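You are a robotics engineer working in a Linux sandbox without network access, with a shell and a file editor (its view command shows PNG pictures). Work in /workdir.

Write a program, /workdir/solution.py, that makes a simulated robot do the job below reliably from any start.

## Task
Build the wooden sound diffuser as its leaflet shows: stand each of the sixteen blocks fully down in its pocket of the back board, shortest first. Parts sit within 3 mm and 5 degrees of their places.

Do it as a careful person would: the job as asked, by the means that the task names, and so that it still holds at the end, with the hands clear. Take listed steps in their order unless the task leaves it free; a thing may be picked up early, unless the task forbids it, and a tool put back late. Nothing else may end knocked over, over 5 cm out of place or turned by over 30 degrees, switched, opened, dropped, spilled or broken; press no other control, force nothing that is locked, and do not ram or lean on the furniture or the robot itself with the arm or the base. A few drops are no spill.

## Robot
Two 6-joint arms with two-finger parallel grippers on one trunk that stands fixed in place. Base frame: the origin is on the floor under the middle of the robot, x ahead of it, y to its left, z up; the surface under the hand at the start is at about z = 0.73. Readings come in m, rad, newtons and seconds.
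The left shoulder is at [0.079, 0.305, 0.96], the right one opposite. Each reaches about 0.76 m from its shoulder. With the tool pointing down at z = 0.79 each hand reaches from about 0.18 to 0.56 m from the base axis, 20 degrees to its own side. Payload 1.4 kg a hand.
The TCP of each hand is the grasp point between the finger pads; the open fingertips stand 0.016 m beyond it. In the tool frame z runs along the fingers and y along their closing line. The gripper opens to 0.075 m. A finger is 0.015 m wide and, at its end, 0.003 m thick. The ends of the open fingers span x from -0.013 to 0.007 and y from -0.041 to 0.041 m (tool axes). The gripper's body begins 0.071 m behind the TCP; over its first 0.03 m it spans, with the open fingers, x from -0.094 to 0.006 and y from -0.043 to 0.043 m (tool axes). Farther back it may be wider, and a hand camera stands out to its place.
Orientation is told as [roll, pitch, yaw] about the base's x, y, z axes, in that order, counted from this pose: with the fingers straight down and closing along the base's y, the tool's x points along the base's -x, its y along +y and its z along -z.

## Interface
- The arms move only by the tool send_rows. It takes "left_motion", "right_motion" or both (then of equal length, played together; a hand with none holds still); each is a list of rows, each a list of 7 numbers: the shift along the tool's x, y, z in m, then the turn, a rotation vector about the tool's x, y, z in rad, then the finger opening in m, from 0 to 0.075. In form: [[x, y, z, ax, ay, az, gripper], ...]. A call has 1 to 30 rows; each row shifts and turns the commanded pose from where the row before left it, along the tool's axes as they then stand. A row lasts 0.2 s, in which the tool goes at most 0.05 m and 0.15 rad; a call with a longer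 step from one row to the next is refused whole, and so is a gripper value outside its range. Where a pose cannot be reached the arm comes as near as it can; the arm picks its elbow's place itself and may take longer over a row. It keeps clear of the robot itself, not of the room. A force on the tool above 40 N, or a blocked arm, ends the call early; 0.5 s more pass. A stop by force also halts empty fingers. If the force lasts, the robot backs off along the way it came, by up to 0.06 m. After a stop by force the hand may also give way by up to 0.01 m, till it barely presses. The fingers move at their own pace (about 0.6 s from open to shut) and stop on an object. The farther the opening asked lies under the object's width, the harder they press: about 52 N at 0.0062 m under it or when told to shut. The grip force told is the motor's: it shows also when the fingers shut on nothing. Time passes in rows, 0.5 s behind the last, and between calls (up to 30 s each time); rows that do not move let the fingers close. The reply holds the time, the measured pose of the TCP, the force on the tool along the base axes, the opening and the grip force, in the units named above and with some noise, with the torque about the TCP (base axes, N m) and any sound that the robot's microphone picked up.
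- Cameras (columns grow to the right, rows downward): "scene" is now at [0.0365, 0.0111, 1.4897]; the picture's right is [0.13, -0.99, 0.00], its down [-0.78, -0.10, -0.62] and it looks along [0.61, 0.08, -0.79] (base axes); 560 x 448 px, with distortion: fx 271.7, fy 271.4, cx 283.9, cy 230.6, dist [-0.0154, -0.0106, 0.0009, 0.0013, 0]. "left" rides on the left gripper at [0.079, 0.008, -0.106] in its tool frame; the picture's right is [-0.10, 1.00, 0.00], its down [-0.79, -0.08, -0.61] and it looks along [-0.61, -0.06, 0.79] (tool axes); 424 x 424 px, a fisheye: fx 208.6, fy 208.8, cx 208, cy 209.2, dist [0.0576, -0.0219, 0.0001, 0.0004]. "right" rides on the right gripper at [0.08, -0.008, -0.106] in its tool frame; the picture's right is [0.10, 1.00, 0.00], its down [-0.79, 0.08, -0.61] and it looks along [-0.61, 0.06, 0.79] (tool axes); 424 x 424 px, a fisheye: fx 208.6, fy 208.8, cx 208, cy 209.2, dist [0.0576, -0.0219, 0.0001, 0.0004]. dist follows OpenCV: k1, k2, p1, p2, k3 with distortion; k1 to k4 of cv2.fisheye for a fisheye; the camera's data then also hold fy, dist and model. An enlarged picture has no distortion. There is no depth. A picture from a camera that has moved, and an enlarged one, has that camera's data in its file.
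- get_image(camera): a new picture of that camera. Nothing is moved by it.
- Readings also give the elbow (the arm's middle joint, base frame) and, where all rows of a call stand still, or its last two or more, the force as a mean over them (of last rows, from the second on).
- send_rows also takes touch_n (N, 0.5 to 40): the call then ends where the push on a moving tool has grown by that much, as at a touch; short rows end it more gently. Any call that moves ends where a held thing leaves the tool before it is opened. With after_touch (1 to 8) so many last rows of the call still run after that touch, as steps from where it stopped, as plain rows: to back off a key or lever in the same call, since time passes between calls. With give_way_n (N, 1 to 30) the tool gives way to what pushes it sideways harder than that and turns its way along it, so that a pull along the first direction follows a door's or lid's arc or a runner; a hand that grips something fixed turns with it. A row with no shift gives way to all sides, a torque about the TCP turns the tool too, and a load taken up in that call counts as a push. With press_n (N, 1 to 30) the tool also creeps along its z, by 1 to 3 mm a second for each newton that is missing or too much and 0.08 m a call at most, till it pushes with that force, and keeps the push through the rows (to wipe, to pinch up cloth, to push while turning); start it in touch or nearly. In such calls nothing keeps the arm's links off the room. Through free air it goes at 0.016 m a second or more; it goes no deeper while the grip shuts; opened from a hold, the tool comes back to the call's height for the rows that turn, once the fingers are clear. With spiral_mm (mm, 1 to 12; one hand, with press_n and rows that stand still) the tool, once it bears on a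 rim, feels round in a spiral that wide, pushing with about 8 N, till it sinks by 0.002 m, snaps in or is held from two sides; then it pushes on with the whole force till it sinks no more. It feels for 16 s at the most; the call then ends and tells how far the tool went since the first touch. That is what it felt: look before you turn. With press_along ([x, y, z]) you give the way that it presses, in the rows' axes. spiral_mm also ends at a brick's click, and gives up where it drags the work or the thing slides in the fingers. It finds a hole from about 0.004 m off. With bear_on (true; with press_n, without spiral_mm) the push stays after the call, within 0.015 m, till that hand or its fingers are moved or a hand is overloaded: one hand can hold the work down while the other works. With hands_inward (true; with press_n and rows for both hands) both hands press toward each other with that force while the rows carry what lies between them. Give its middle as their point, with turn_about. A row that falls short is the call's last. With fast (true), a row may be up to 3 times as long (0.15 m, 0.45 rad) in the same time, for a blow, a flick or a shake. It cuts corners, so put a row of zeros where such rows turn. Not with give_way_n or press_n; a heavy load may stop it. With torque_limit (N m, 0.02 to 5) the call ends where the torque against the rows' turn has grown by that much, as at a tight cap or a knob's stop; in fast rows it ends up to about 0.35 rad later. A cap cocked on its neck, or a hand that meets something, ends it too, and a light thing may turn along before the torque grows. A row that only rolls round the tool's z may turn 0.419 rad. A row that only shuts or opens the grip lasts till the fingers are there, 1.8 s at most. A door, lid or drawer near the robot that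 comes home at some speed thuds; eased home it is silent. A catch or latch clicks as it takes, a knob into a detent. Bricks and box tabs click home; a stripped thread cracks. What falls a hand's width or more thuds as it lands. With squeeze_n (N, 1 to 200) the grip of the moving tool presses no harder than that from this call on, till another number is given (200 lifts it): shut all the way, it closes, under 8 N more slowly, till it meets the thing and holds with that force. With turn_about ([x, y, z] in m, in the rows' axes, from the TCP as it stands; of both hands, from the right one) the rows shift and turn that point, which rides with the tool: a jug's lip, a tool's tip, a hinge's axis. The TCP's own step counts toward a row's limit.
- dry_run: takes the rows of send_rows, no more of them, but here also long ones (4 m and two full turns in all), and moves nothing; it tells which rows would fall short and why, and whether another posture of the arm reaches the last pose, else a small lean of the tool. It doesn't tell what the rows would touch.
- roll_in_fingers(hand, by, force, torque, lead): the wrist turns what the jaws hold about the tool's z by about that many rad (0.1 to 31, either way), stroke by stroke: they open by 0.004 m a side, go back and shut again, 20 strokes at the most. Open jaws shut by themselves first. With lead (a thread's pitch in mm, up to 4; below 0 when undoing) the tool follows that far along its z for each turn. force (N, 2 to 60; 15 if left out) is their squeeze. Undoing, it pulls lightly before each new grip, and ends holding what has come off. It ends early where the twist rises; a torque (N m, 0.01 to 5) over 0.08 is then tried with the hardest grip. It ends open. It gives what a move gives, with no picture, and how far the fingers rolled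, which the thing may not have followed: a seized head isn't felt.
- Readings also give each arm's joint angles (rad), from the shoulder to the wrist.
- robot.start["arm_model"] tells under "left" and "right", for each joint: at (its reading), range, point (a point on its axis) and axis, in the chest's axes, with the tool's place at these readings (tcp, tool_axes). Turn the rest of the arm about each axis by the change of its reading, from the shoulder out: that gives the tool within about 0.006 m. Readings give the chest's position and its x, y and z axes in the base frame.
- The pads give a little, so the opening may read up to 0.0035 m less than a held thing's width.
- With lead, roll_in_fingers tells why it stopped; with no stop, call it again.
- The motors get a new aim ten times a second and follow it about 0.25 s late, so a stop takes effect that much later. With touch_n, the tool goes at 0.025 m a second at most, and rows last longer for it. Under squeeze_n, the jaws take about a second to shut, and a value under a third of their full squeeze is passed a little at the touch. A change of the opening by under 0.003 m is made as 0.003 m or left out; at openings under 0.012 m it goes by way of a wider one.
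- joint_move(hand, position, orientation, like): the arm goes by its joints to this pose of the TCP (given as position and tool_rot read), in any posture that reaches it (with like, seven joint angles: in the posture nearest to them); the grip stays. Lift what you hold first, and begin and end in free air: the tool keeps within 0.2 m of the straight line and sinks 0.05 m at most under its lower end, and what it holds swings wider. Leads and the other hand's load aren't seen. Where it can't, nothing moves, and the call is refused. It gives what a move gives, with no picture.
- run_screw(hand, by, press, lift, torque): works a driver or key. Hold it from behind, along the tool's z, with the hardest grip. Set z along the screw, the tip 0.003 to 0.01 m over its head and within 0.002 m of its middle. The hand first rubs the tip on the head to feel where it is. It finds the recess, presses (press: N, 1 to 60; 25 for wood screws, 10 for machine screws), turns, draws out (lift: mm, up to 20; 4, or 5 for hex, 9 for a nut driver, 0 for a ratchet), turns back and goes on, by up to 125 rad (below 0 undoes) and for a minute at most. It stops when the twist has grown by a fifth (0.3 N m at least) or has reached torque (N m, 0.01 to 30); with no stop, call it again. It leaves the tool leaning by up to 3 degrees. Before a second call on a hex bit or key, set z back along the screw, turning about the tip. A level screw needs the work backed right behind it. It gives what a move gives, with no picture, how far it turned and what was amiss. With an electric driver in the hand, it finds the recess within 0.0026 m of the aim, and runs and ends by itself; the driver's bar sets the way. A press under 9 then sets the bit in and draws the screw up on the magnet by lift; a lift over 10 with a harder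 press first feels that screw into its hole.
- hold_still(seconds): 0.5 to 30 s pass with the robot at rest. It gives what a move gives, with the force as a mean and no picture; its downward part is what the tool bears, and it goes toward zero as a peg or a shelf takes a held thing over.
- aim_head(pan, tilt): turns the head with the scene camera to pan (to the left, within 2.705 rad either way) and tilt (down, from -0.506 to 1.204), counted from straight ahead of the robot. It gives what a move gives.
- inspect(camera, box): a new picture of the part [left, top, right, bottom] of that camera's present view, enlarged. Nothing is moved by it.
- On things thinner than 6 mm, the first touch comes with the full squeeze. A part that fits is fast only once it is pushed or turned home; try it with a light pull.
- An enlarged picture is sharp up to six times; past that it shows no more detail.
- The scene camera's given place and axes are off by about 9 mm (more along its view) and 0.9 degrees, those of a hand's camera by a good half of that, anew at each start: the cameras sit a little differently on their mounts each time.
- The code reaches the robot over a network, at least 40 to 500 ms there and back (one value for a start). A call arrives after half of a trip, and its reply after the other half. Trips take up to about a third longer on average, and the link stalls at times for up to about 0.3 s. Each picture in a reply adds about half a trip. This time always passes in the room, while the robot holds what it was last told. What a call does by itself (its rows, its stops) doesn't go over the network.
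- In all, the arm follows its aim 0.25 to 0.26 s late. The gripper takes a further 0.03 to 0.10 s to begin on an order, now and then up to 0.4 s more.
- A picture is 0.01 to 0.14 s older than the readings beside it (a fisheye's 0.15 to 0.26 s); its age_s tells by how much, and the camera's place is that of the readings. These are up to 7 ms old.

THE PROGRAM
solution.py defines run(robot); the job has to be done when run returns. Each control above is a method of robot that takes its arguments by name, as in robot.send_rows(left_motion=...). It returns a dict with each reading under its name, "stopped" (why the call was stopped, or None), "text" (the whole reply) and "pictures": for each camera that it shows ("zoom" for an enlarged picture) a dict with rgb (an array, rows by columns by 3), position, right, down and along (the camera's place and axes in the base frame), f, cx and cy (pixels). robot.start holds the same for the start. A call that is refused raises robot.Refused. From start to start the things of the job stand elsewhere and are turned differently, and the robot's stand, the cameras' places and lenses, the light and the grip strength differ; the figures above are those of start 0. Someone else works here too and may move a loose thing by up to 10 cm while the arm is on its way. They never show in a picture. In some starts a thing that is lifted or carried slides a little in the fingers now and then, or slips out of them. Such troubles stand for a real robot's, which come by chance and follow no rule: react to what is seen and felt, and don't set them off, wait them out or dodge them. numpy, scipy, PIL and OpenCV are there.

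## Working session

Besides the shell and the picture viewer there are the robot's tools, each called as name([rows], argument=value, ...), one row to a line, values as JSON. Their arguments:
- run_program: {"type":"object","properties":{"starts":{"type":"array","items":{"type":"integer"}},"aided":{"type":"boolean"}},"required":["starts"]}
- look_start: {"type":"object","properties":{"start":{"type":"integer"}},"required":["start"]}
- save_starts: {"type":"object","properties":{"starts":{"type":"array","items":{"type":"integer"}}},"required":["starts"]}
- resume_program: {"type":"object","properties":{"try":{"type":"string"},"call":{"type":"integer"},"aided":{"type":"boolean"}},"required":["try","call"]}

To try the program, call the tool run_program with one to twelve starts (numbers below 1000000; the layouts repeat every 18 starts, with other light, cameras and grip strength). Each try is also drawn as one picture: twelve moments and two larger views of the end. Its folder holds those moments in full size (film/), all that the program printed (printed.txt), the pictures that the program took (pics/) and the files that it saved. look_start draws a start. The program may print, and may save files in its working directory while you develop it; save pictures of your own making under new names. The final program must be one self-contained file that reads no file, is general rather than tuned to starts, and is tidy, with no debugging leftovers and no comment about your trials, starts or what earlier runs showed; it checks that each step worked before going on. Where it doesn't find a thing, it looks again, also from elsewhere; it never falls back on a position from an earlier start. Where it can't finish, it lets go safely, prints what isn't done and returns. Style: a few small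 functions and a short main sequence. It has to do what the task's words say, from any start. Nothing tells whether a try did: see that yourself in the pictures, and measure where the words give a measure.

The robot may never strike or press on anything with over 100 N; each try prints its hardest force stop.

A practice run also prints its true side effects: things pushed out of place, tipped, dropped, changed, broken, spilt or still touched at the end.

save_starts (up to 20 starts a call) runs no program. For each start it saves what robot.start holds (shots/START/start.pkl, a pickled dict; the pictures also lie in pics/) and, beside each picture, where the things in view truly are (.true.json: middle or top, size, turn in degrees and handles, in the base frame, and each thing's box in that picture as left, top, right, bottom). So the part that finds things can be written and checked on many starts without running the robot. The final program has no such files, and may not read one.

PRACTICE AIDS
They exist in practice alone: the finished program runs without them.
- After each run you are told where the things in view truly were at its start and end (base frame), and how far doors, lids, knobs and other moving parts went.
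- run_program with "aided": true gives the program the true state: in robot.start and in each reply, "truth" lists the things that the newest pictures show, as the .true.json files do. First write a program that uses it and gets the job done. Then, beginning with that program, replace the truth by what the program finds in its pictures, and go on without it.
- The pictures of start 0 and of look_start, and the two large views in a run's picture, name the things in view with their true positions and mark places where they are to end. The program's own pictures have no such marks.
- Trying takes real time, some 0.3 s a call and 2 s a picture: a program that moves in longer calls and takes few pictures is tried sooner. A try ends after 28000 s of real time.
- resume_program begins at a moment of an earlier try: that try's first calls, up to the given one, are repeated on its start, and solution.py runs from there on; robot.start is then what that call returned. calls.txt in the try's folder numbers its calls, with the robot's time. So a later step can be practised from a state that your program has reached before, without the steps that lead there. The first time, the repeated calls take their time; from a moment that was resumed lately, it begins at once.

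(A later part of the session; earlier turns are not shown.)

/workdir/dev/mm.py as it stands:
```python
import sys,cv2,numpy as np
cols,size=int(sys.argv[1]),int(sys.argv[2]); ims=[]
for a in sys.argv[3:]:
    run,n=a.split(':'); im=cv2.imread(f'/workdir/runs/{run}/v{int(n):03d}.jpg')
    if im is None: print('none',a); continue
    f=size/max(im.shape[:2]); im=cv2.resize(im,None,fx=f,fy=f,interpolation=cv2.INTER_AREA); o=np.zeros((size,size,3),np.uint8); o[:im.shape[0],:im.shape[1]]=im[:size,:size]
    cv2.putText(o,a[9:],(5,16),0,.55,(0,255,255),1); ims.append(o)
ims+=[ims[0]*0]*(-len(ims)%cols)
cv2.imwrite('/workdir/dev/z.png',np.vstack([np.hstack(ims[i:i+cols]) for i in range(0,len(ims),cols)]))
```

run_program(starts=[184,202,220,238,187,177,179,175,171,181,176,183])

```text
start 184: the program ran to its end; ended at 963 s after 592 calls; force stops 1, the hardest at 40 N; side effects: none; picture: runs/033_start184/film.png
truly, at the start (base frame, m): pale diffuser block middle [0.344, -0.193, 0.745], turned -12.0 degrees; pale diffuser block middle [0.474, 0.177, 0.745], turned 137.0 degrees; pale diffuser block middle [0.315, 0.114, 0.745], turned -38.0 degrees; pale diffuser block middle [0.476, -0.212, 0.745], turned -31.0 degrees; orange diffuser block middle [0.383, 0.12, 0.755], turned -91.0 degrees; orange diffuser block middle [0.182, -0.228, 0.755], turned -156.0 degrees; orange diffuser block middle [0.185, -0.373, 0.755], turned 0.0 degrees; orange diffuser block middle [0.488, 0.011, 0.755], turned -90.0 degrees; teal diffuser block middle [0.477, -0.085, 0.765], turned 156.0 degrees; teal diffuser block middle [0.504, -0.301, 0.765], turned 82.0 degrees; teal diffuser block middle [0.253, -0.206, 0.765], turned -138.0 degrees; teal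 diffuser block middle [0.477, 0.094, 0.765], turned 132.0 degrees; dark diffuser block middle [0.248, -0.331, 0.775], turned 111.0 degrees; dark diffuser block middle [0.387, 0.185, 0.775], turned -88.0 degrees; dark diffuser block middle [0.234, 0.143, 0.775], turned -19.0 degrees; dark diffuser block middle [0.411, -0.264, 0.775], turned -179.0 degrees
truly, at the end (base frame, m): pale diffuser block middle [0.253, -0.069, 0.76], turned 0.0 degrees; pale diffuser block middle [0.298, -0.024, 0.76], turned 90.0 degrees; pale diffuser block middle [0.343, 0.02, 0.76], turned -90.0 degrees; pale diffuser block middle [0.388, -0.114, 0.76], turned -90.0 degrees; orange diffuser block middle [0.388, -0.025, 0.77], turned -90.0 degrees; orange diffuser block middle [0.298, -0.069, 0.77], turned -89.0 degrees; orange diffuser block middle [0.253, 0.02, 0.77], turned -1.0 degrees; orange diffuser block middle [0.343, -0.114, 0.77], turned -1.0 degrees; teal diffuser block middle [0.343, -0.024, 0.78], turned 90.0 degrees; teal diffuser block middle [0.387, -0.07, 0.78], turned -90.0 degrees; teal diffuser block middle [0.253, -0.114, 0.78], turned 90.0 degrees; teal diffuser block middle [0.298, 0.02, 0.78], turned 180.0 degrees; dark diffuser block middle [0.298, -0.114, 0.79], turned 91.0 degrees; dark diffuser block middle [0.388, 0.02, 0.79], turned -90.0 degrees; dark diffuser block middle [0.253, -0.025, 0.79], turned -90.0 degrees; dark diffuser block middle [0.342, -0.069, 0.79], turned 180.0 degrees
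All sixteen blocks are in their pockets.

start 202: the program ran to its end; ended at 1097 s after 596 calls; force stops 0; side effects: none; picture: runs/033_start202/film.png
truly, at the start (base frame, m): pale diffuser block middle [0.344, -0.193, 0.745], turned -12.0 degrees; pale diffuser block middle [0.474, 0.177, 0.745], turned 137.0 degrees; pale diffuser block middle [0.315, 0.114, 0.745], turned -38.0 degrees; pale diffuser block middle [0.476, -0.212, 0.745], turned -31.0 degrees; orange diffuser block middle [0.383, 0.12, 0.755], turned -91.0 degrees; orange diffuser block middle [0.182, -0.228, 0.755], turned -156.0 degrees; orange diffuser block middle [0.184, -0.373, 0.755], turned 0.0 degrees; orange diffuser block middle [0.488, 0.01, 0.755], turned -90.0 degrees; teal diffuser block middle [0.477, -0.085, 0.765], turned 156.0 degrees; teal diffuser block middle [0.504, -0.301, 0.765], turned 82.0 degrees; teal diffuser block middle [0.253, -0.207, 0.765], turned -138.0 degrees; teal diffuser block middle [0.477, 0.094, 0.765], turned 132.0 degrees; dark diffuser block middle [0.248, -0.331, 0.775], turned 111.0 degrees; dark diffuser block middle [0.387, 0.185, 0.775], turned -88.0 degrees; dark diffuser block middle [0.234, 0.143, 0.775], turned -19.0 degrees; dark diffuser block middle [0.411, -0.265, 0.775], turned -179.0 degrees
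truly, at the end (base frame, m): pale diffuser block middle [0.253, -0.069, 0.76], turned 0.0 degrees; pale diffuser block middle [0.298, -0.025, 0.76], turned 90.0 degrees; pale diffuser block middle [0.343, 0.02, 0.76], turned -90.0 degrees; pale diffuser block middle [0.387, -0.114, 0.76], turned -90.0 degrees; orange diffuser block middle [0.387, -0.025, 0.77], turned -90.0 degrees; orange diffuser block middle [0.343, -0.114, 0.77], turned -89.0 degrees; orange diffuser block middle [0.298, -0.07, 0.77], turned 90.0 degrees; orange diffuser block middle [0.253, 0.02, 0.77], turned -90.0 degrees; teal diffuser block middle [0.343, -0.025, 0.78], turned 90.0 degrees; teal diffuser block middle [0.387, -0.07, 0.78], turned 90.0 degrees; teal diffuser block middle [0.253, -0.115, 0.78], turned 90.0 degrees; teal diffuser block middle [0.298, 0.02, 0.78], turned 180.0 degrees; dark diffuser block middle [0.298, -0.114, 0.79], turned 91.0 degrees; dark diffuser block middle [0.388, 0.02, 0.79], turned -90.0 degrees; dark diffuser block middle [0.253, -0.025, 0.79], turned -90.0 degrees; dark diffuser block middle [0.342, -0.07, 0.79], turned 180.0 degrees
All sixteen blocks are in their pockets.

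start 220: the program ran to its end; ended at 1128 s after 589 calls; force stops 0; side effects: none; picture: runs/033_start220/film.png
truly, at the start (base frame, m): pale diffuser block middle [0.344, -0.193, 0.745], turned -12.0 degrees; pale diffuser block middle [0.474, 0.177, 0.745], turned 137.0 degrees; pale diffuser block middle [0.315, 0.114, 0.745], turned -38.0 degrees; pale diffuser block middle [0.476, -0.212, 0.745], turned -31.0 degrees; orange diffuser block middle [0.383, 0.12, 0.755], turned -91.0 degrees; orange diffuser block middle [0.182, -0.228, 0.755], turned -156.0 degrees; orange diffuser block middle [0.185, -0.373, 0.755], turned 0.0 degrees; orange diffuser block middle [0.488, 0.011, 0.755], turned -90.0 degrees; teal diffuser block middle [0.477, -0.085, 0.765], turned 156.0 degrees; teal diffuser block middle [0.504, -0.301, 0.765], turned 82.0 degrees; teal diffuser block middle [0.253, -0.206, 0.765], turned -138.0 degrees; teal diffuser block middle [0.477, 0.094, 0.765], turned 132.0 degrees; dark diffuser block middle [0.248, -0.331, 0.775], turned 111.0 degrees; dark diffuser block middle [0.387, 0.185, 0.775], turned -88.0 degrees; dark diffuser block middle [0.234, 0.143, 0.775], turned -19.0 degrees; dark diffuser block middle [0.411, -0.264, 0.775], turned -179.0 degrees
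truly, at the end (base frame, m): pale diffuser block middle [0.387, -0.114, 0.76], turned -90.0 degrees; pale diffuser block middle [0.253, -0.069, 0.76], turned -1.0 degrees; pale diffuser block middle [0.343, 0.02, 0.76], turned -90.0 degrees; pale diffuser block middle [0.298, -0.025, 0.76], turned 0.0 degrees; orange diffuser block middle [0.387, -0.025, 0.77], turned -91.0 degrees; orange diffuser block middle [0.343, -0.114, 0.77], turned -90.0 degrees; orange diffuser block middle [0.298, -0.069, 0.77], turned 90.0 degrees; orange diffuser block middle [0.253, 0.02, 0.77], turned -90.0 degrees; teal diffuser block middle [0.298, 0.021, 0.78], turned 90.0 degrees; teal diffuser block middle [0.343, -0.024, 0.78], turned 0.0 degrees; teal diffuser block middle [0.388, -0.069, 0.78], turned 180.0 degrees; teal diffuser block middle [0.253, -0.114, 0.78], turned 90.0 degrees; dark diffuser block middle [0.298, -0.114, 0.79], turned 91.0 degrees; dark diffuser block middle [0.387, 0.02, 0.79], turned -90.0 degrees; dark diffuser block middle [0.253, -0.024, 0.79], turned -90.0 degrees; dark diffuser block middle [0.342, -0.069, 0.79], turned 180.0 degrees
All sixteen blocks are in their pockets.

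start 238: the program ran to its end; ended at 1025 s after 593 calls; force stops 0; side effects: none; picture: runs/033_start238/film.png
truly, at the start (base frame, m): pale diffuser block middle [0.344, -0.193, 0.745], turned -12.0 degrees; pale diffuser block middle [0.474, 0.177, 0.745], turned 137.0 degrees; pale diffuser block middle [0.315, 0.114, 0.745], turned -38.0 degrees; pale diffuser block middle [0.476, -0.212, 0.745], turned -31.0 degrees; orange diffuser block middle [0.383, 0.12, 0.755], turned -91.0 degrees; orange diffuser block middle [0.182, -0.228, 0.755], turned -156.0 degrees; orange diffuser block middle [0.184, -0.373, 0.755], turned 0.0 degrees; orange diffuser block middle [0.488, 0.01, 0.755], turned -90.0 degrees; teal diffuser block middle [0.477, -0.085, 0.765], turned 156.0 degrees; teal diffuser block middle [0.504, -0.301, 0.765], turned 82.0 degrees; teal diffuser block middle [0.253, -0.207, 0.765], turned -138.0 degrees; teal diffuser block middle [0.477, 0.094, 0.765], turned 132.0 degrees; dark diffuser block middle [0.248, -0.331, 0.775], turned 111.0 degrees; dark diffuser block middle [0.387, 0.185, 0.775], turned -88.0 degrees; dark diffuser block middle [0.234, 0.143, 0.775], turned -19.0 degrees; dark diffuser block middle [0.411, -0.265, 0.775], turned -179.0 degrees
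truly, at the end (base frame, m): pale diffuser block middle [0.387, -0.114, 0.76], turned -90.0 degrees; pale diffuser block middle [0.253, -0.069, 0.76], turned -1.0 degrees; pale diffuser block middle [0.342, 0.02, 0.76], turned -90.0 degrees; pale diffuser block middle [0.298, -0.025, 0.76], turned 0.0 degrees; orange diffuser block middle [0.387, -0.025, 0.77], turned -90.0 degrees; orange diffuser block middle [0.343, -0.114, 0.77], turned -90.0 degrees; orange diffuser block middle [0.297, -0.07, 0.77], turned 0.0 degrees; orange diffuser block middle [0.253, 0.02, 0.77], turned -90.0 degrees; teal diffuser block middle [0.387, -0.07, 0.78], turned -180.0 degrees; teal diffuser block middle [0.343, -0.025, 0.78], turned 90.0 degrees; teal diffuser block middle [0.253, -0.114, 0.78], turned 89.0 degrees; teal diffuser block middle [0.297, 0.02, 0.78], turned 180.0 degrees; dark diffuser block middle [0.297, -0.115, 0.79], turned 90.0 degrees; dark diffuser block middle [0.387, 0.02, 0.79], turned -90.0 degrees; dark diffuser block middle [0.253, -0.025, 0.79], turned -90.0 degrees; dark diffuser block middle [0.342, -0.069, 0.79], turned 179.0 degrees
All sixteen blocks are in their pockets.

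start 187: the program ran to its end; ended at 1244 s after 631 calls; force stops 0; side effects: none; picture: runs/033_start187/film.png
truly, at the start (base frame, m): pale diffuser block middle [0.578, -0.244, 0.745], turned 151.0 degrees; pale diffuser block middle [0.437, 0.209, 0.745], turned -83.0 degrees; pale diffuser block middle [0.357, 0.22, 0.745], turned -162.0 degrees; pale diffuser block middle [0.659, -0.318, 0.745], turned 123.0 degrees; orange diffuser block middle [0.521, 0.202, 0.755], turned -74.0 degrees; orange diffuser block middle [0.471, -0.327, 0.755], turned -179.0 degrees; orange diffuser block middle [0.274, -0.352, 0.755], turned -114.0 degrees; orange diffuser block middle [0.435, 0.101, 0.755], turned -108.0 degrees; teal diffuser block middle [0.5, 0.113, 0.765], turned -87.0 degrees; teal diffuser block middle [0.482, -0.246, 0.765], turned 165.0 degrees; teal diffuser block middle [0.298, -0.23, 0.765], turned -140.0 degrees; teal diffuser block middle [0.585, 0.096, 0.765], turned 176.0 degrees; dark diffuser block middle [0.392, -0.211, 0.775], turned -177.0 degrees; dark diffuser block middle [0.599, 0.172, 0.775], turned -9.0 degrees; dark diffuser block middle [0.338, 0.147, 0.775], turned 55.0 degrees; dark diffuser block middle [0.575, -0.012, 0.775], turned 6.0 degrees
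truly, at the end (base frame, m): pale diffuser block middle [0.487, -0.114, 0.76], turned 180.0 degrees; pale diffuser block middle [0.398, -0.025, 0.76], turned -90.0 degrees; pale diffuser block middle [0.353, -0.069, 0.76], turned 180.0 degrees; pale diffuser block middle [0.442, 0.02, 0.76], turned 180.0 degrees; orange diffuser block middle [0.398, -0.07, 0.77], turned -90.0 degrees; orange diffuser block middle [0.442, -0.114, 0.77], turned 90.0 degrees; orange diffuser block middle [0.353, 0.02, 0.77], turned -90.0 degrees; orange diffuser block middle [0.488, -0.024, 0.77], turned -90.0 degrees; teal diffuser block middle [0.353, -0.115, 0.78], turned 180.0 degrees; teal diffuser block middle [0.443, -0.025, 0.78], turned 180.0 degrees; teal diffuser block middle [0.488, -0.07, 0.78], turned 180.0 degrees; teal diffuser block middle [0.398, 0.02, 0.78], turned 180.0 degrees; dark diffuser block middle [0.443, -0.07, 0.79], turned 180.0 degrees; dark diffuser block middle [0.488, 0.02, 0.79], turned 0.0 degrees; dark diffuser block middle [0.353, -0.025, 0.79], turned 0.0 degrees; dark diffuser block middle [0.398, -0.114, 0.79], turned 0.0 degrees
Trying anew: the block is no longer where it was.
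Trying anew: stopped in row 7 (right hand): the held thing left the tool; the commanded pose is now the measured one.
All sixteen blocks are in their pockets.

start 177: the program ran to its end; ended at 1143 s after 589 calls; force stops 1, the hardest at 40 N; side effects: none; picture: runs/033_start177/film.png
truly, at the start (base frame, m): pale diffuser block middle [0.352, -0.144, 0.745], turned -82.0 degrees; pale diffuser block middle [0.359, 0.25, 0.745], turned -34.0 degrees; pale diffuser block middle [0.284, 0.226, 0.745], turned 117.0 degrees; pale diffuser block middle [0.233, -0.171, 0.745], turned 3.0 degrees; orange diffuser block middle [0.49, 0.244, 0.755], turned 33.0 degrees; orange diffuser block middle [0.386, -0.233, 0.755], turned 136.0 degrees; orange diffuser block middle [0.189, -0.258, 0.755], turned -10.0 degrees; orange diffuser block middle [0.473, 0.004, 0.755], turned 140.0 degrees; teal diffuser block middle [0.412, 0.169, 0.765], turned -30.0 degrees; teal diffuser block middle [0.491, -0.108, 0.765], turned 155.0 degrees; teal diffuser block middle [0.29, -0.227, 0.765], turned 87.0 degrees; teal diffuser block middle [0.491, 0.126, 0.765], turned 155.0 degrees; dark diffuser block middle [0.48, -0.188, 0.775], turned 49.0 degrees; dark diffuser block middle [0.333, 0.156, 0.775], turned 133.0 degrees; dark diffuser block middle [0.197, 0.182, 0.775], turned -25.0 degrees; dark diffuser block middle [0.482, -0.276, 0.775], turned 142.0 degrees
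truly, at the end (base frame, m): pale diffuser block middle [0.253, -0.019, 0.76], turned -90.0 degrees; pale diffuser block middle [0.387, -0.064, 0.76], turned -90.0 degrees; pale diffuser block middle [0.343, 0.071, 0.76], turned 90.0 degrees; pale diffuser block middle [0.297, 0.025, 0.76], turned -90.0 degrees; orange diffuser block middle [0.342, -0.064, 0.77], turned -1.0 degrees; orange diffuser block middle [0.253, 0.071, 0.77], turned -90.0 degrees; orange diffuser block middle [0.297, -0.019, 0.77], turned 90.0 degrees; orange diffuser block middle [0.387, 0.025, 0.77], turned 180.0 degrees; teal diffuser block middle [0.298, 0.07, 0.78], turned 0.0 degrees; teal diffuser block middle [0.343, 0.026, 0.78], turned 90.0 degrees; teal diffuser block middle [0.388, -0.02, 0.78], turned 90.0 degrees; teal diffuser block middle [0.252, -0.065, 0.78], turned 90.0 degrees; dark diffuser block middle [0.297, -0.064, 0.79], turned 0.0 degrees; dark diffuser block middle [0.388, 0.07, 0.79], turned 180.0 degrees; dark diffuser block middle [0.342, -0.019, 0.79], turned 0.0 degrees; dark diffuser block middle [0.253, 0.026, 0.79], turned -90.0 degrees
Trying anew: stopped in row 1 (right hand): the force on the tool passed its limit at 40 N (the readings are from after the stop); the commanded pose is now the measured one.
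All sixteen blocks are in their pockets.

start 179: the program ran to its end; ended at 515 s after 312 calls; force stops 0; side effects: wd pale2 is still touched; picture: runs/033_start179/film.png
truly, at the start (base frame, m): pale diffuser block middle [0.409, -0.206, 0.745], turned -84.0 degrees; pale diffuser block middle [0.329, 0.153, 0.745], turned -179.0 degrees; pale diffuser block middle [0.199, 0.214, 0.745], turned 0.0 degrees; pale diffuser block middle [0.49, -0.33, 0.745], turned 74.0 degrees; orange diffuser block middle [0.483, 0.036, 0.755], turned -155.0 degrees; orange diffuser block middle [0.255, -0.32, 0.755], turned 63.0 degrees; orange diffuser block middle [0.491, -0.26, 0.755], turned -137.0 degrees; orange diffuser block middle [0.493, 0.143, 0.755], turned 96.0 degrees; teal diffuser block middle [0.397, 0.13, 0.765], turned -98.0 degrees; teal diffuser block middle [0.356, -0.294, 0.765], turned 34.0 degrees; teal diffuser block middle [0.26, -0.235, 0.765], turned -5.0 degrees; teal diffuser block middle [0.456, 0.204, 0.765], turned -7.0 degrees; dark diffuser block middle [0.338, -0.215, 0.775], turned -96.0 degrees; dark diffuser block middle [0.483, -0.091, 0.775], turned 120.0 degrees; dark diffuser block middle [0.259, 0.134, 0.775], turned 170.0 degrees; dark diffuser block middle [0.483, -0.163, 0.775], turned -65.0 degrees
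truly, at the end (base frame, m): pale diffuser block middle [0.253, -0.069, 0.76], turned 0.0 degrees; pale diffuser block middle [0.342, 0.02, 0.76], turned 90.0 degrees; pale diffuser block middle [0.333, 0.114, 0.775], turned 89.0 degrees; pale diffuser block middle [0.387, -0.114, 0.76], turned 0.0 degrees; orange diffuser block middle [0.483, 0.036, 0.755], turned -155.0 degrees; orange diffuser block middle [0.255, -0.32, 0.755], turned 63.0 degrees; orange diffuser block middle [0.491, -0.26, 0.755], turned -137.0 degrees; orange diffuser block middle [0.493, 0.143, 0.755], turned 96.0 degrees; teal diffuser block middle [0.397, 0.13, 0.765], turned -98.0 degrees; teal diffuser block middle [0.356, -0.294, 0.765], turned 34.0 degrees; teal diffuser block middle [0.26, -0.235, 0.765], turned -5.0 degrees; teal diffuser block middle [0.456, 0.204, 0.765], turned -7.0 degrees; dark diffuser block middle [0.338, -0.215, 0.775], turned -96.0 degrees; dark diffuser block middle [0.483, -0.091, 0.775], turned 120.0 degrees; dark diffuser block middle [0.261, 0.104, 0.775], turned 120.0 degrees; dark diffuser block middle [0.483, -0.163, 0.775], turned -65.0 degrees
 there is no free place for the block.
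Trying anew: there is no free place for the block.
Trying anew: there is no free place for the block.
Trying anew: there is no free place for the block.
Trying anew: there is no free place for the block.
Trying anew: there is no free place for the block.
Trying anew: there is no free place for the block.
Trying anew: there is no free place for the block.
Trying anew: there is no free place for the block.
Trying anew: there is no free place for the block.
Trying anew: there is no free place for the block.
Trying anew: there is no free place for the block.
Trying anew: there is no free place for the block.
Trying anew: there is no free place for the block.
Trying anew: there is no free place for the block.
Trying anew: there is no free place for the block.
Trying anew: there is no free place for the block.
Trying anew: there is no free place for the block.
Trying anew: there is no free place for the block.
Trying anew: there is no free place for the block.
Trying anew: there is no free place for the block.
Trying anew: there is no free place for the block.
Trying anew: there is no free place for the block.
Trying anew: there is no free place for the block.
Trying anew: there is no free place for the block.
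Trying anew: there is no free place for the block.
Trying anew: there is no free place for the block.
Trying anew: there is no free place for the block.
Trying anew: there is no free place for the block.
Trying anew: there is no free place for the block.
Trying anew: there is no free place for the block.
Trying anew: there is no free place for the block.
Trying anew: there is no free place for the block.
Trying anew: there is no free place for the block.
Trying anew: there is no free place for the block.
Trying anew: there is no free place for the block.
Trying anew: there is no free place for the block.
Trying anew: there is no free place for the block.
Trying anew: there is no free place for the block.
Trying anew: there is no free place for the block.
Trying anew: there is no free place for the block.
Trying anew: there is no free place for the block.
Trying anew: there is no free place for the block.
Trying anew: there is no free place for the block.
Trying anew: there is no free place for the block.
Trying anew: there is no free place for the block.
Trying anew: there is no free place for the block.
Trying anew: there is no free place for the block.
Not done: pockets still empty: pale 1, orange 4, teal 4, dark 4

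start 175: the program ran to its end; ended at 953 s after 604 calls; force stops 0; side effects: none; picture: runs/033_start175/film.png
truly, at the start (base frame, m): pale diffuser block middle [0.306, -0.293, 0.745], turned 172.0 degrees; pale diffuser block middle [0.424, 0.131, 0.745], turned -91.0 degrees; pale diffuser block middle [0.361, 0.184, 0.745], turned 167.0 degrees; pale diffuser block middle [0.591, 0.17, 0.745], turned -163.0 degrees; orange diffuser block middle [0.522, 0.156, 0.755], turned -29.0 degrees; orange diffuser block middle [0.61, -0.336, 0.755], turned -90.0 degrees; orange diffuser block middle [0.505, -0.304, 0.755], turned -14.0 degrees; orange diffuser block middle [0.592, -0.007, 0.755], turned -90.0 degrees; teal diffuser block middle [0.432, 0.199, 0.765], turned 21.0 degrees; teal diffuser block middle [0.585, -0.075, 0.765], turned 164.0 degrees; teal diffuser block middle [0.562, -0.161, 0.765], turned -102.0 degrees; teal diffuser block middle [0.586, 0.083, 0.765], turned -66.0 degrees; dark diffuser block middle [0.377, -0.207, 0.775], turned 116.0 degrees; dark diffuser block middle [0.287, 0.118, 0.775], turned 155.0 degrees; dark diffuser block middle [0.356, 0.113, 0.775], turned -86.0 degrees; dark diffuser block middle [0.491, -0.209, 0.775], turned -91.0 degrees
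truly, at the end (base frame, m): pale diffuser block middle [0.487, -0.115, 0.76], turned 90.0 degrees; pale diffuser block middle [0.353, -0.07, 0.76], turned 180.0 degrees; pale diffuser block middle [0.397, -0.025, 0.76], turned 90.0 degrees; pale diffuser block middle [0.442, 0.02, 0.76], turned -90.0 degrees; orange diffuser block middle [0.353, 0.02, 0.77], turned 0.0 degrees; orange diffuser block middle [0.398, -0.07, 0.77], turned 0.0 degrees; orange diffuser block middle [0.442, -0.114, 0.77], turned -90.0 degrees; orange diffuser block middle [0.487, -0.025, 0.77], turned -90.0 degrees; teal diffuser block middle [0.353, -0.114, 0.78], turned 0.0 degrees; teal diffuser block middle [0.442, -0.025, 0.78], turned 180.0 degrees; teal diffuser block middle [0.487, -0.07, 0.78], turned -89.0 degrees; teal diffuser block middle [0.398, 0.02, 0.78], turned 0.0 degrees; dark diffuser block middle [0.443, -0.069, 0.79], turned -180.0 degrees; dark diffuser block middle [0.353, -0.025, 0.79], turned 90.0 degrees; dark diffuser block middle [0.487, 0.02, 0.79], turned -90.0 degrees; dark diffuser block middle [0.398, -0.114, 0.79], turned -90.0 degrees
All sixteen blocks are in their pockets.

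start 171: the program ran to its end; ended at 1086 s after 675 calls; force stops 0; side effects: none; picture: runs/033_start171/film.png
truly, at the start (base frame, m): pale diffuser block middle [0.629, -0.181, 0.745], turned 57.0 degrees; pale diffuser block middle [0.425, 0.114, 0.745], turned -79.0 degrees; pale diffuser block middle [0.335, 0.186, 0.745], turned 86.0 degrees; pale diffuser block middle [0.638, -0.107, 0.745], turned 40.0 degrees; orange diffuser block middle [0.318, 0.121, 0.755], turned 52.0 degrees; orange diffuser block middle [0.481, -0.291, 0.755], turned 84.0 degrees; orange diffuser block middle [0.542, -0.217, 0.755], turned -128.0 degrees; orange diffuser block middle [0.614, -0.02, 0.755], turned 3.0 degrees; teal diffuser block middle [0.487, 0.112, 0.765], turned -99.0 degrees; teal diffuser block middle [0.399, -0.216, 0.765], turned -173.0 degrees; teal diffuser block middle [0.4, -0.287, 0.765], turned -49.0 degrees; teal diffuser block middle [0.618, 0.071, 0.765], turned -172.0 degrees; dark diffuser block middle [0.466, -0.204, 0.775], turned -102.0 degrees; dark diffuser block middle [0.535, 0.203, 0.775], turned 13.0 degrees; dark diffuser block middle [0.405, 0.193, 0.775], turned 100.0 degrees; dark diffuser block middle [0.612, -0.305, 0.775], turned 87.0 degrees
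truly, at the end (base frame, m): pale diffuser block middle [0.537, -0.114, 0.76], turned 90.0 degrees; pale diffuser block middle [0.448, -0.025, 0.76], turned -90.0 degrees; pale diffuser block middle [0.403, -0.07, 0.76], turned 90.0 degrees; pale diffuser block middle [0.492, 0.02, 0.76], turned 89.0 degrees; orange diffuser block middle [0.403, 0.02, 0.77], turned 89.0 degrees; orange diffuser block middle [0.492, -0.114, 0.77], turned 0.0 degrees; orange diffuser block middle [0.448, -0.069, 0.77], turned -90.0 degrees; orange diffuser block middle [0.538, -0.024, 0.77], turned 0.0 degrees; teal diffuser block middle [0.448, 0.02, 0.78], turned -90.0 degrees; teal diffuser block middle [0.492, -0.024, 0.78], turned -90.0 degrees; teal diffuser block middle [0.537, -0.069, 0.78], turned 0.0 degrees; teal diffuser block middle [0.403, -0.114, 0.78], turned 90.0 degrees; dark diffuser block middle [0.448, -0.114, 0.79], turned -90.0 degrees; dark diffuser block middle [0.537, 0.02, 0.79], turned 0.0 degrees; dark diffuser block middle [0.403, -0.025, 0.79], turned 0.0 degrees; dark diffuser block middle [0.493, -0.07, 0.79], turned 90.0 degrees
Trying anew: the block is no longer where it was.
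Trying anew: stopped in row 10 (left hand): the held thing left the tool; the commanded pose is now the measured one.
All sixteen blocks are in their pockets.

start 181: the program ran to its end; ended at 886 s after 528 calls; force stops 0; side effects: none; picture: runs/033_start181/film.png
truly, at the start (base frame, m): pale diffuser block middle [0.568, -0.334, 0.745], turned 166.0 degrees; pale diffuser block middle [0.431, 0.109, 0.745], turned -92.0 degrees; pale diffuser block middle [0.412, 0.19, 0.745], turned 89.0 degrees; pale diffuser block middle [0.594, -0.21, 0.745], turned -98.0 degrees; orange diffuser block middle [0.592, 0.147, 0.755], turned -146.0 degrees; orange diffuser block middle [0.304, -0.29, 0.755], turned -137.0 degrees; orange diffuser block middle [0.519, -0.205, 0.755], turned 3.0 degrees; orange diffuser block middle [0.588, 0.033, 0.755], turned -59.0 degrees; teal diffuser block middle [0.456, -0.235, 0.765], turned -161.0 degrees; teal diffuser block middle [0.379, -0.21, 0.765], turned 20.0 degrees; teal diffuser block middle [0.293, -0.212, 0.765], turned -73.0 degrees; teal diffuser block middle [0.302, 0.122, 0.765], turned 1.0 degrees; dark diffuser block middle [0.422, -0.32, 0.775], turned 14.0 degrees; dark diffuser block middle [0.362, 0.126, 0.775], turned 78.0 degrees; dark diffuser block middle [0.493, 0.133, 0.775], turned 8.0 degrees; dark diffuser block middle [0.567, -0.086, 0.775], turned -100.0 degrees
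truly, at the end (base frame, m): pale diffuser block middle [0.353, -0.07, 0.76], turned 90.0 degrees; pale diffuser block middle [0.443, 0.02, 0.76], turned -90.0 degrees; pale diffuser block middle [0.398, -0.024, 0.76], turned 0.0 degrees; pale diffuser block middle [0.487, -0.114, 0.76], turned -90.0 degrees; orange diffuser block middle [0.353, 0.02, 0.77], turned 91.0 degrees; orange diffuser block middle [0.443, -0.114, 0.77], turned -90.0 degrees; orange diffuser block middle [0.398, -0.069, 0.77], turned 90.0 degrees; orange diffuser block middle [0.487, -0.024, 0.77], turned -90.0 degrees; teal diffuser block middle [0.442, -0.025, 0.78], turned -180.0 degrees; teal diffuser block middle [0.353, -0.114, 0.78], turned 0.0 degrees; teal diffuser block middle [0.398, 0.02, 0.78], turned 0.0 degrees; teal diffuser block middle [0.487, -0.069, 0.78], turned 0.0 degrees; dark diffuser block middle [0.442, -0.069, 0.79], turned 0.0 degrees; dark diffuser block middle [0.353, -0.025, 0.79], turned 0.0 degrees; dark diffuser block middle [0.487, 0.02, 0.79], turned 0.0 degrees; dark diffuser block middle [0.398, -0.114, 0.79], turned -90.0 degrees
All sixteen blocks are in their pockets.

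start 176: the program ran to its end; ended at 939 s after 556 calls; force stops 0; side effects: none; picture: runs/033_start176/film.png
truly, at the start (base frame, m): pale diffuser block middle [0.384, -0.2, 0.745], turned -86.0 degrees; pale diffuser block middle [0.268, 0.197, 0.745], turned 70.0 degrees; pale diffuser block middle [0.311, 0.112, 0.745], turned -109.0 degrees; pale diffuser block middle [0.456, -0.2, 0.745], turned 118.0 degrees; orange diffuser block middle [0.51, 0.18, 0.755], turned -62.0 degrees; orange diffuser block middle [0.432, -0.314, 0.755], turned 0.0 degrees; orange diffuser block middle [0.305, -0.362, 0.755], turned 46.0 degrees; orange diffuser block middle [0.491, 0.114, 0.755], turned -176.0 degrees; teal diffuser block middle [0.617, 0.214, 0.765], turned 8.0 degrees; teal diffuser block middle [0.574, -0.295, 0.765], turned 113.0 degrees; teal diffuser block middle [0.306, -0.224, 0.765], turned -162.0 degrees; teal diffuser block middle [0.583, -0.015, 0.765], turned 77.0 degrees; dark diffuser block middle [0.5, -0.286, 0.775], turned -4.0 degrees; dark diffuser block middle [0.425, 0.201, 0.775], turned -146.0 degrees; dark diffuser block middle [0.407, 0.116, 0.775], turned 169.0 degrees; dark diffuser block middle [0.557, -0.222, 0.775], turned 61.0 degrees
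truly, at the end (base frame, m): pale diffuser block middle [0.488, -0.114, 0.76], turned -90.0 degrees; pale diffuser block middle [0.443, 0.02, 0.76], turned 90.0 degrees; pale diffuser block middle [0.353, -0.07, 0.76], turned 90.0 degrees; pale diffuser block middle [0.398, -0.024, 0.76], turned -179.0 degrees; orange diffuser block middle [0.353, 0.021, 0.77], turned 180.0 degrees; orange diffuser block middle [0.442, -0.114, 0.77], turned 0.0 degrees; orange diffuser block middle [0.488, -0.024, 0.77], turned 90.0 degrees; orange diffuser block middle [0.398, -0.069, 0.77], turned 180.0 degrees; teal diffuser block middle [0.353, -0.114, 0.78], turned -91.0 degrees; teal diffuser block middle [0.487, -0.069, 0.78], turned -179.0 degrees; teal diffuser block middle [0.442, -0.024, 0.78], turned -180.0 degrees; teal diffuser block middle [0.398, 0.02, 0.78], turned 90.0 degrees; dark diffuser block middle [0.397, -0.114, 0.79], turned 0.0 degrees; dark diffuser block middle [0.353, -0.024, 0.79], turned 180.0 degrees; dark diffuser block middle [0.487, 0.02, 0.79], turned 180.0 degrees; dark diffuser block middle [0.442, -0.069, 0.79], turned 90.0 degrees
Trying anew: the block is no longer where it was.
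All sixteen blocks are in their pockets.

start 183: the program ran to its end; ended at 973 s after 586 calls; force stops 0; side effects: none; picture: runs/033_start183/film.png
truly, at the start (base frame, m): pale diffuser block middle [0.314, -0.106, 0.745], turned -77.0 degrees; pale diffuser block middle [0.477, 0.15, 0.745], turned -114.0 degrees; pale diffuser block middle [0.387, 0.221, 0.745], turned -116.0 degrees; pale diffuser block middle [0.48, -0.207, 0.745], turned 136.0 degrees; orange diffuser block middle [0.541, 0.267, 0.755], turned 25.0 degrees; orange diffuser block middle [0.622, -0.17, 0.755], turned -32.0 degrees; orange diffuser block middle [0.619, -0.28, 0.755], turned -120.0 degrees; orange diffuser block middle [0.627, 0.041, 0.755], turned -95.0 degrees; teal diffuser block middle [0.544, 0.2, 0.765], turned -96.0 degrees; teal diffuser block middle [0.367, 0.143, 0.765], turned -180.0 degrees; teal diffuser block middle [0.345, -0.219, 0.765], turned -73.0 degrees; teal diffuser block middle [0.632, 0.101, 0.765], turned -1.0 degrees; dark diffuser block middle [0.553, -0.166, 0.775], turned -19.0 degrees; dark diffuser block middle [0.477, 0.222, 0.775], turned -90.0 degrees; dark diffuser block middle [0.615, 0.224, 0.775], turned 66.0 degrees; dark diffuser block middle [0.634, -0.034, 0.775], turned -83.0 degrees
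truly, at the end (base frame, m): pale diffuser block middle [0.403, -0.02, 0.76], turned -90.0 degrees; pale diffuser block middle [0.493, 0.07, 0.76], turned -1.0 degrees; pale diffuser block middle [0.448, 0.025, 0.76], turned -90.0 degrees; pale diffuser block middle [0.537, -0.065, 0.76], turned 90.0 degrees; orange diffuser block middle [0.403, 0.07, 0.77], turned 0.0 degrees; orange diffuser block middle [0.538, 0.025, 0.77], turned -90.0 degrees; orange diffuser block middle [0.493, -0.064, 0.77], turned -91.0 degrees; orange diffuser block middle [0.448, -0.02, 0.77], turned -90.0 degrees; teal diffuser block middle [0.493, 0.025, 0.78], turned -89.0 degrees; teal diffuser block middle [0.448, 0.07, 0.78], turned -90.0 degrees; teal diffuser block middle [0.538, -0.019, 0.78], turned -90.0 degrees; teal diffuser block middle [0.403, -0.064, 0.78], turned 179.0 degrees; dark diffuser block middle [0.448, -0.065, 0.79], turned 0.0 degrees; dark diffuser block middle [0.403, 0.025, 0.79], turned -180.0 degrees; dark diffuser block middle [0.538, 0.07, 0.79], turned 90.0 degrees; dark diffuser block middle [0.493, -0.02, 0.79], turned -90.0 degrees
All sixteen blocks are in their pockets.
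```

```bash
cd /workdir; grep -v "no free place" runs/033_start179/dbg.txt | cut -c1-200 | grep -n "MOVE\|MISHAP\|survey\|set down\|REPLANNED\|LOST\|FOUND\|SHORT\|MISS" | head -50; grep -v "no free place" runs/033_start179/printed.txt | head
```

```text
82:239 p108 FOUND pale [0.19 0.22 0.75] [-0.  1.  0.]
113:281 p120 survey 0 16 {} 
114:281 p120 MOVE pale left 4 1.1 [0.33 0.16 0.74] lean 15  [0.34 0.02]
137:333 p130 survey 1 15 {} 
138:333 p130 MOVE pale right 3 1.1 [ 0.49 -0.33  0.74] lean 10  [ 0.39 -0.11]
161:381 p140 survey 2 14 {} 
162:381 p140 MOVE pale right 14 1.2 [ 0.41 -0.21  0.74] lean 25  [ 0.25 -0.07]
184:429 p150 survey 3 13 {} 
185:429 p150 MOVE dark left None 4.9 [0.26 0.14 0.77] lean 10  [0.26 0.11]
196:453 p155 set down [-0.2 -2.5  0.7 -0.7 -0.2  0.3]
200:463 p157 survey 3 13 {} 
201:463 p157 MOVE pale left None 5.9 [0.19 0.22 0.75] lean 50  [0.32 0.16]
212:494 p162 MISS [-0.01  0.04  0.01 -0.05  0.08 -0.  ]
213:494 p162 set down [ 3.3 -8.5 10.3 -4.8  0.6  0.2]
214:496 p162 MISHAP the block does not come to rest on the table
218:513 p164 set down [ -3.8 -10.9  -2.    0.1  -0.2  -0.7]
219:515 p164 MISHAP the block does not come to rest on the table
Trying anew: the block does not come to rest on the table.
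Trying anew: the block does not come to rest on the table.
Not done: pockets still empty: pale 1, orange 4, teal 4, dark 4
```

```bash
cd /workdir; grep -v "no free place" runs/033_start179/dbg.txt | cut -c1-180 | tail -42; ls runs/033_start179/*.pkl | head -5; ls runs/033_start179/map*
```

```text
416 p147 in [ -0.1  -0.3 -12.7   0.   -0.1  -0. ]
421 p148 look right score 0.91 fix [ 0.4  1.1 -0.2 -0.2  0.1 -0.1]
421 p148 confirm 1 ['14:0.78/0.62/0.2']
421 p148 travel right lifts [46.68 11.82  0.    0.    0.  ]  tries 1 lack -15.0
429 p148 RESET [-0.3  0.4  0.  -0.  -0.   0.1]
429 p150 review ['4:0.88/0.69/0.5', '3:0.84/0.69/0.8', '14:0.76/0.69/0.4']
429 p150 survey 3 13 {} 
429 p150 MOVE dark left None 4.9 [0.26 0.14 0.77] lean 10  [0.26 0.11]
429 p150 travel left lifts [0.   0.   0.   0.   3.91]  tries 1 lack -15.0
434 p151 look left score 0.78 fix [ 3.6 -1.1 -1.7  0.  -0.8 -0.1]
437 p152 look left score 0.88 fix [-0.3 -0.4  0.3 -0.1 -0.2  0.2]
437 p152 trim 0 [0.8  0.11 7.48]
440 p152 margin 0.016 at grasp [ 2.2 -0.4  0.2 -0.   0.3 -0.3]
441 p152 gap 39.4
443 p153 held kept 0.90 [ 0.3 -1.8  0.1] slid 0.95 [-0.8 -1.6  1.4] 
443 p153 travel left lifts [0. 0. 0. 0. 0.]  tries 0 lack -5.0
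448 p154 look left score 0.76 fix [ 1.2  4.8  0.4  0.8  0.2 -0.3]
448 p155 held kept 0.90 [ 0.6 -0.4  0. ] slid 0.95 [-0.1 -0.7  0.8] 
453 p155 set down [-0.2 -2.5  0.7 -0.7 -0.2  0.3]
457 p155 travel left lifts [15.75  0.    0.    0.    0.  ]  tries 1 lack -15.0
463 p155 RESET [-0.3 -1.1 -0.3 -0.  -0.1  0.2]
463 p157 review ['4:0.84/0.69/0.5', '3:0.84/0.69/0.7', '14:0.76/0.69/0.4']
463 p157 survey 3 13 {} 
463 p157 MOVE pale left None 5.9 [0.19 0.22 0.75] lean 50  [0.32 0.16]
463 p157 travel left lifts [ 0.    0.    0.   12.62 44.64]  tries 1 lack -65.0
467 p158 look left score 0.76 fix [ 2.8 -2.   3.3 -0.7 -1.3 -0. ]
470 p159 look left score 0.93 fix [ 3.3 -0.4 -3.9 -0.2  0.1 -0.1]
472 p159 trim 1 [-1.23 -0.31  3.22]
475 p159 margin 0.016 at grasp [ 2.3  1.2  0.4 -0.2  0.2 -0.2]
477 p159 gap 39.0
479 p160 held kept 0.50 [-0.2 -0.2 -0. ] slid 0.50 [ 2.7 -5.1  8.6] 
479 p160 travel left lifts [ 0.   17.02 40.18 98.59 39.7 ]  tries 1 lack 0.0
488 p161 look left score 0.56 fix [10.7  8.8  1.   0.9 -1.1  0.2]
488 p162 held kept 0.88 [ 0. -0.  0.] slid 0.88 [ -1.3   3.2 -12.1] 
494 p162 MISS [-0.01  0.04  0.01 -0.05  0.08 -0.  ]
494 p162 set down [ 3.3 -8.5 10.3 -4.8  0.6  0.2]
496 p162 MISHAP the block does not come to rest on the table
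496 p162 travel left lifts [ 0.   58.2  63.75 83.08 28.53]  tries 1 lack 0.0
508 p163 look left score 0.83 fix [ 2.2 -1.3  0.8  0.5 -1.3 -0.8]
508 p164 held kept 0.62 [0.1 0.1 0. ] slid 0.88 [-10.7   9.6  10.3] 
513 p164 set down [ -3.8 -10.9  -2.    0.1  -0.2  -0.7]
515 p164 MISHAP the block does not come to rest on the table
runs/033_start179/st_m162.pkl
runs/033_start179/st_m164.pkl
runs/033_start179/map120.png
```

```bash
cd /workdir; sed -n 5,84p runs/033_start179/dbg.txt | cut -c1-170 | grep "fits\|SECOND\|FOUND\|discovered"; python dev/mm.py 4 400 033_start179:107 033_start179:108 033_start179:158 033_start179:159 033_start179:160 033_start179:162 033_start179:163 033_start179:164 2>&1 | tail -3
```

```text
40 p13   fits scene [(0.68, True)]
48 p15 SECOND [ 0.43 -0.42  0.75] [-0.  1.  0.] 0.68 -> 0.27 0.88 moved 3 False
56 p24   fits left [(0.56, False), (0.57, False), (0.58, False), (0.61, False), (0.64, False), (0.77, True)]
74 p26 SECOND [0.19 0.22 0.75] [-0.  1. -0.] 0.77 -> 0.56 1.00 moved 4 False
82 p35   fits right [(0.57, False), (0.58, False), (0.62, False), (0.65, False), (0.65, False), (0.72, True)]
100 p37 SECOND [ 0.17 -0.36  0.76] [0.35 0.89 0.29] 0.72 -> 0.08 0.31 moved 5 False
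106 p46   fits left [(0.65, False), (0.77, True), (0.81, False), (0.84, False), (0.84, False), (0.9, False)]
123 p48 SECOND [0.2  0.22 0.74] [-0.  0.  1.] 0.77 -> 0.59 1.00 moved 4 False
130 p57   fits right [(0.41, False), (0.42, False), (0.43, False), (0.49, False), (0.49, False), (0.55, False)]
150 p66   fits left [(0.64, False), (0.65, False), (0.7, True), (0.71, False), (0.74, False), (0.74, False)]
169 p68 SECOND [ 0.31 -0.4   0.74] [0. 0. 1.] 0.70 -> 0.36 1.00 moved 5 False
172 p77   fits right [(0.65, False), (0.65, False), (0.67, False), (0.67, False), (0.67, False), (0.68, False)]
189 p86   fits left [(0.31, False), (0.36, False), (0.38, False), (0.44, False), (0.45, False), (0.45, False)]
204 p95   fits right [(0.47, False), (0.48, False), (0.48, False), (0.56, False), (0.6, False), (0.61, False)]
220 p104   fits left [(0.61, False), (0.62, False), (0.62, False), (0.69, True), (0.71, True), (0.73, True)]
234 p106 SECOND [0.6  0.27 0.74] [ 0. -0.  1.] 0.73 -> 0.36 1.00 moved 6 False
239 p108 SECOND [0.19 0.22 0.75] [-0.  1. -0.] 0.71 -> 0.74 1.00 moved 3 True
239 p108 FOUND pale [0.19 0.22 0.75] [-0.  1.  0.]
[ WARN:0@0.029] global loadsave.cpp:275 findDecoder imread_('/workdir/runs/033_start179/v108.jpg'): can't open/read file: check file path/integrity
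none 033_start179:108
```

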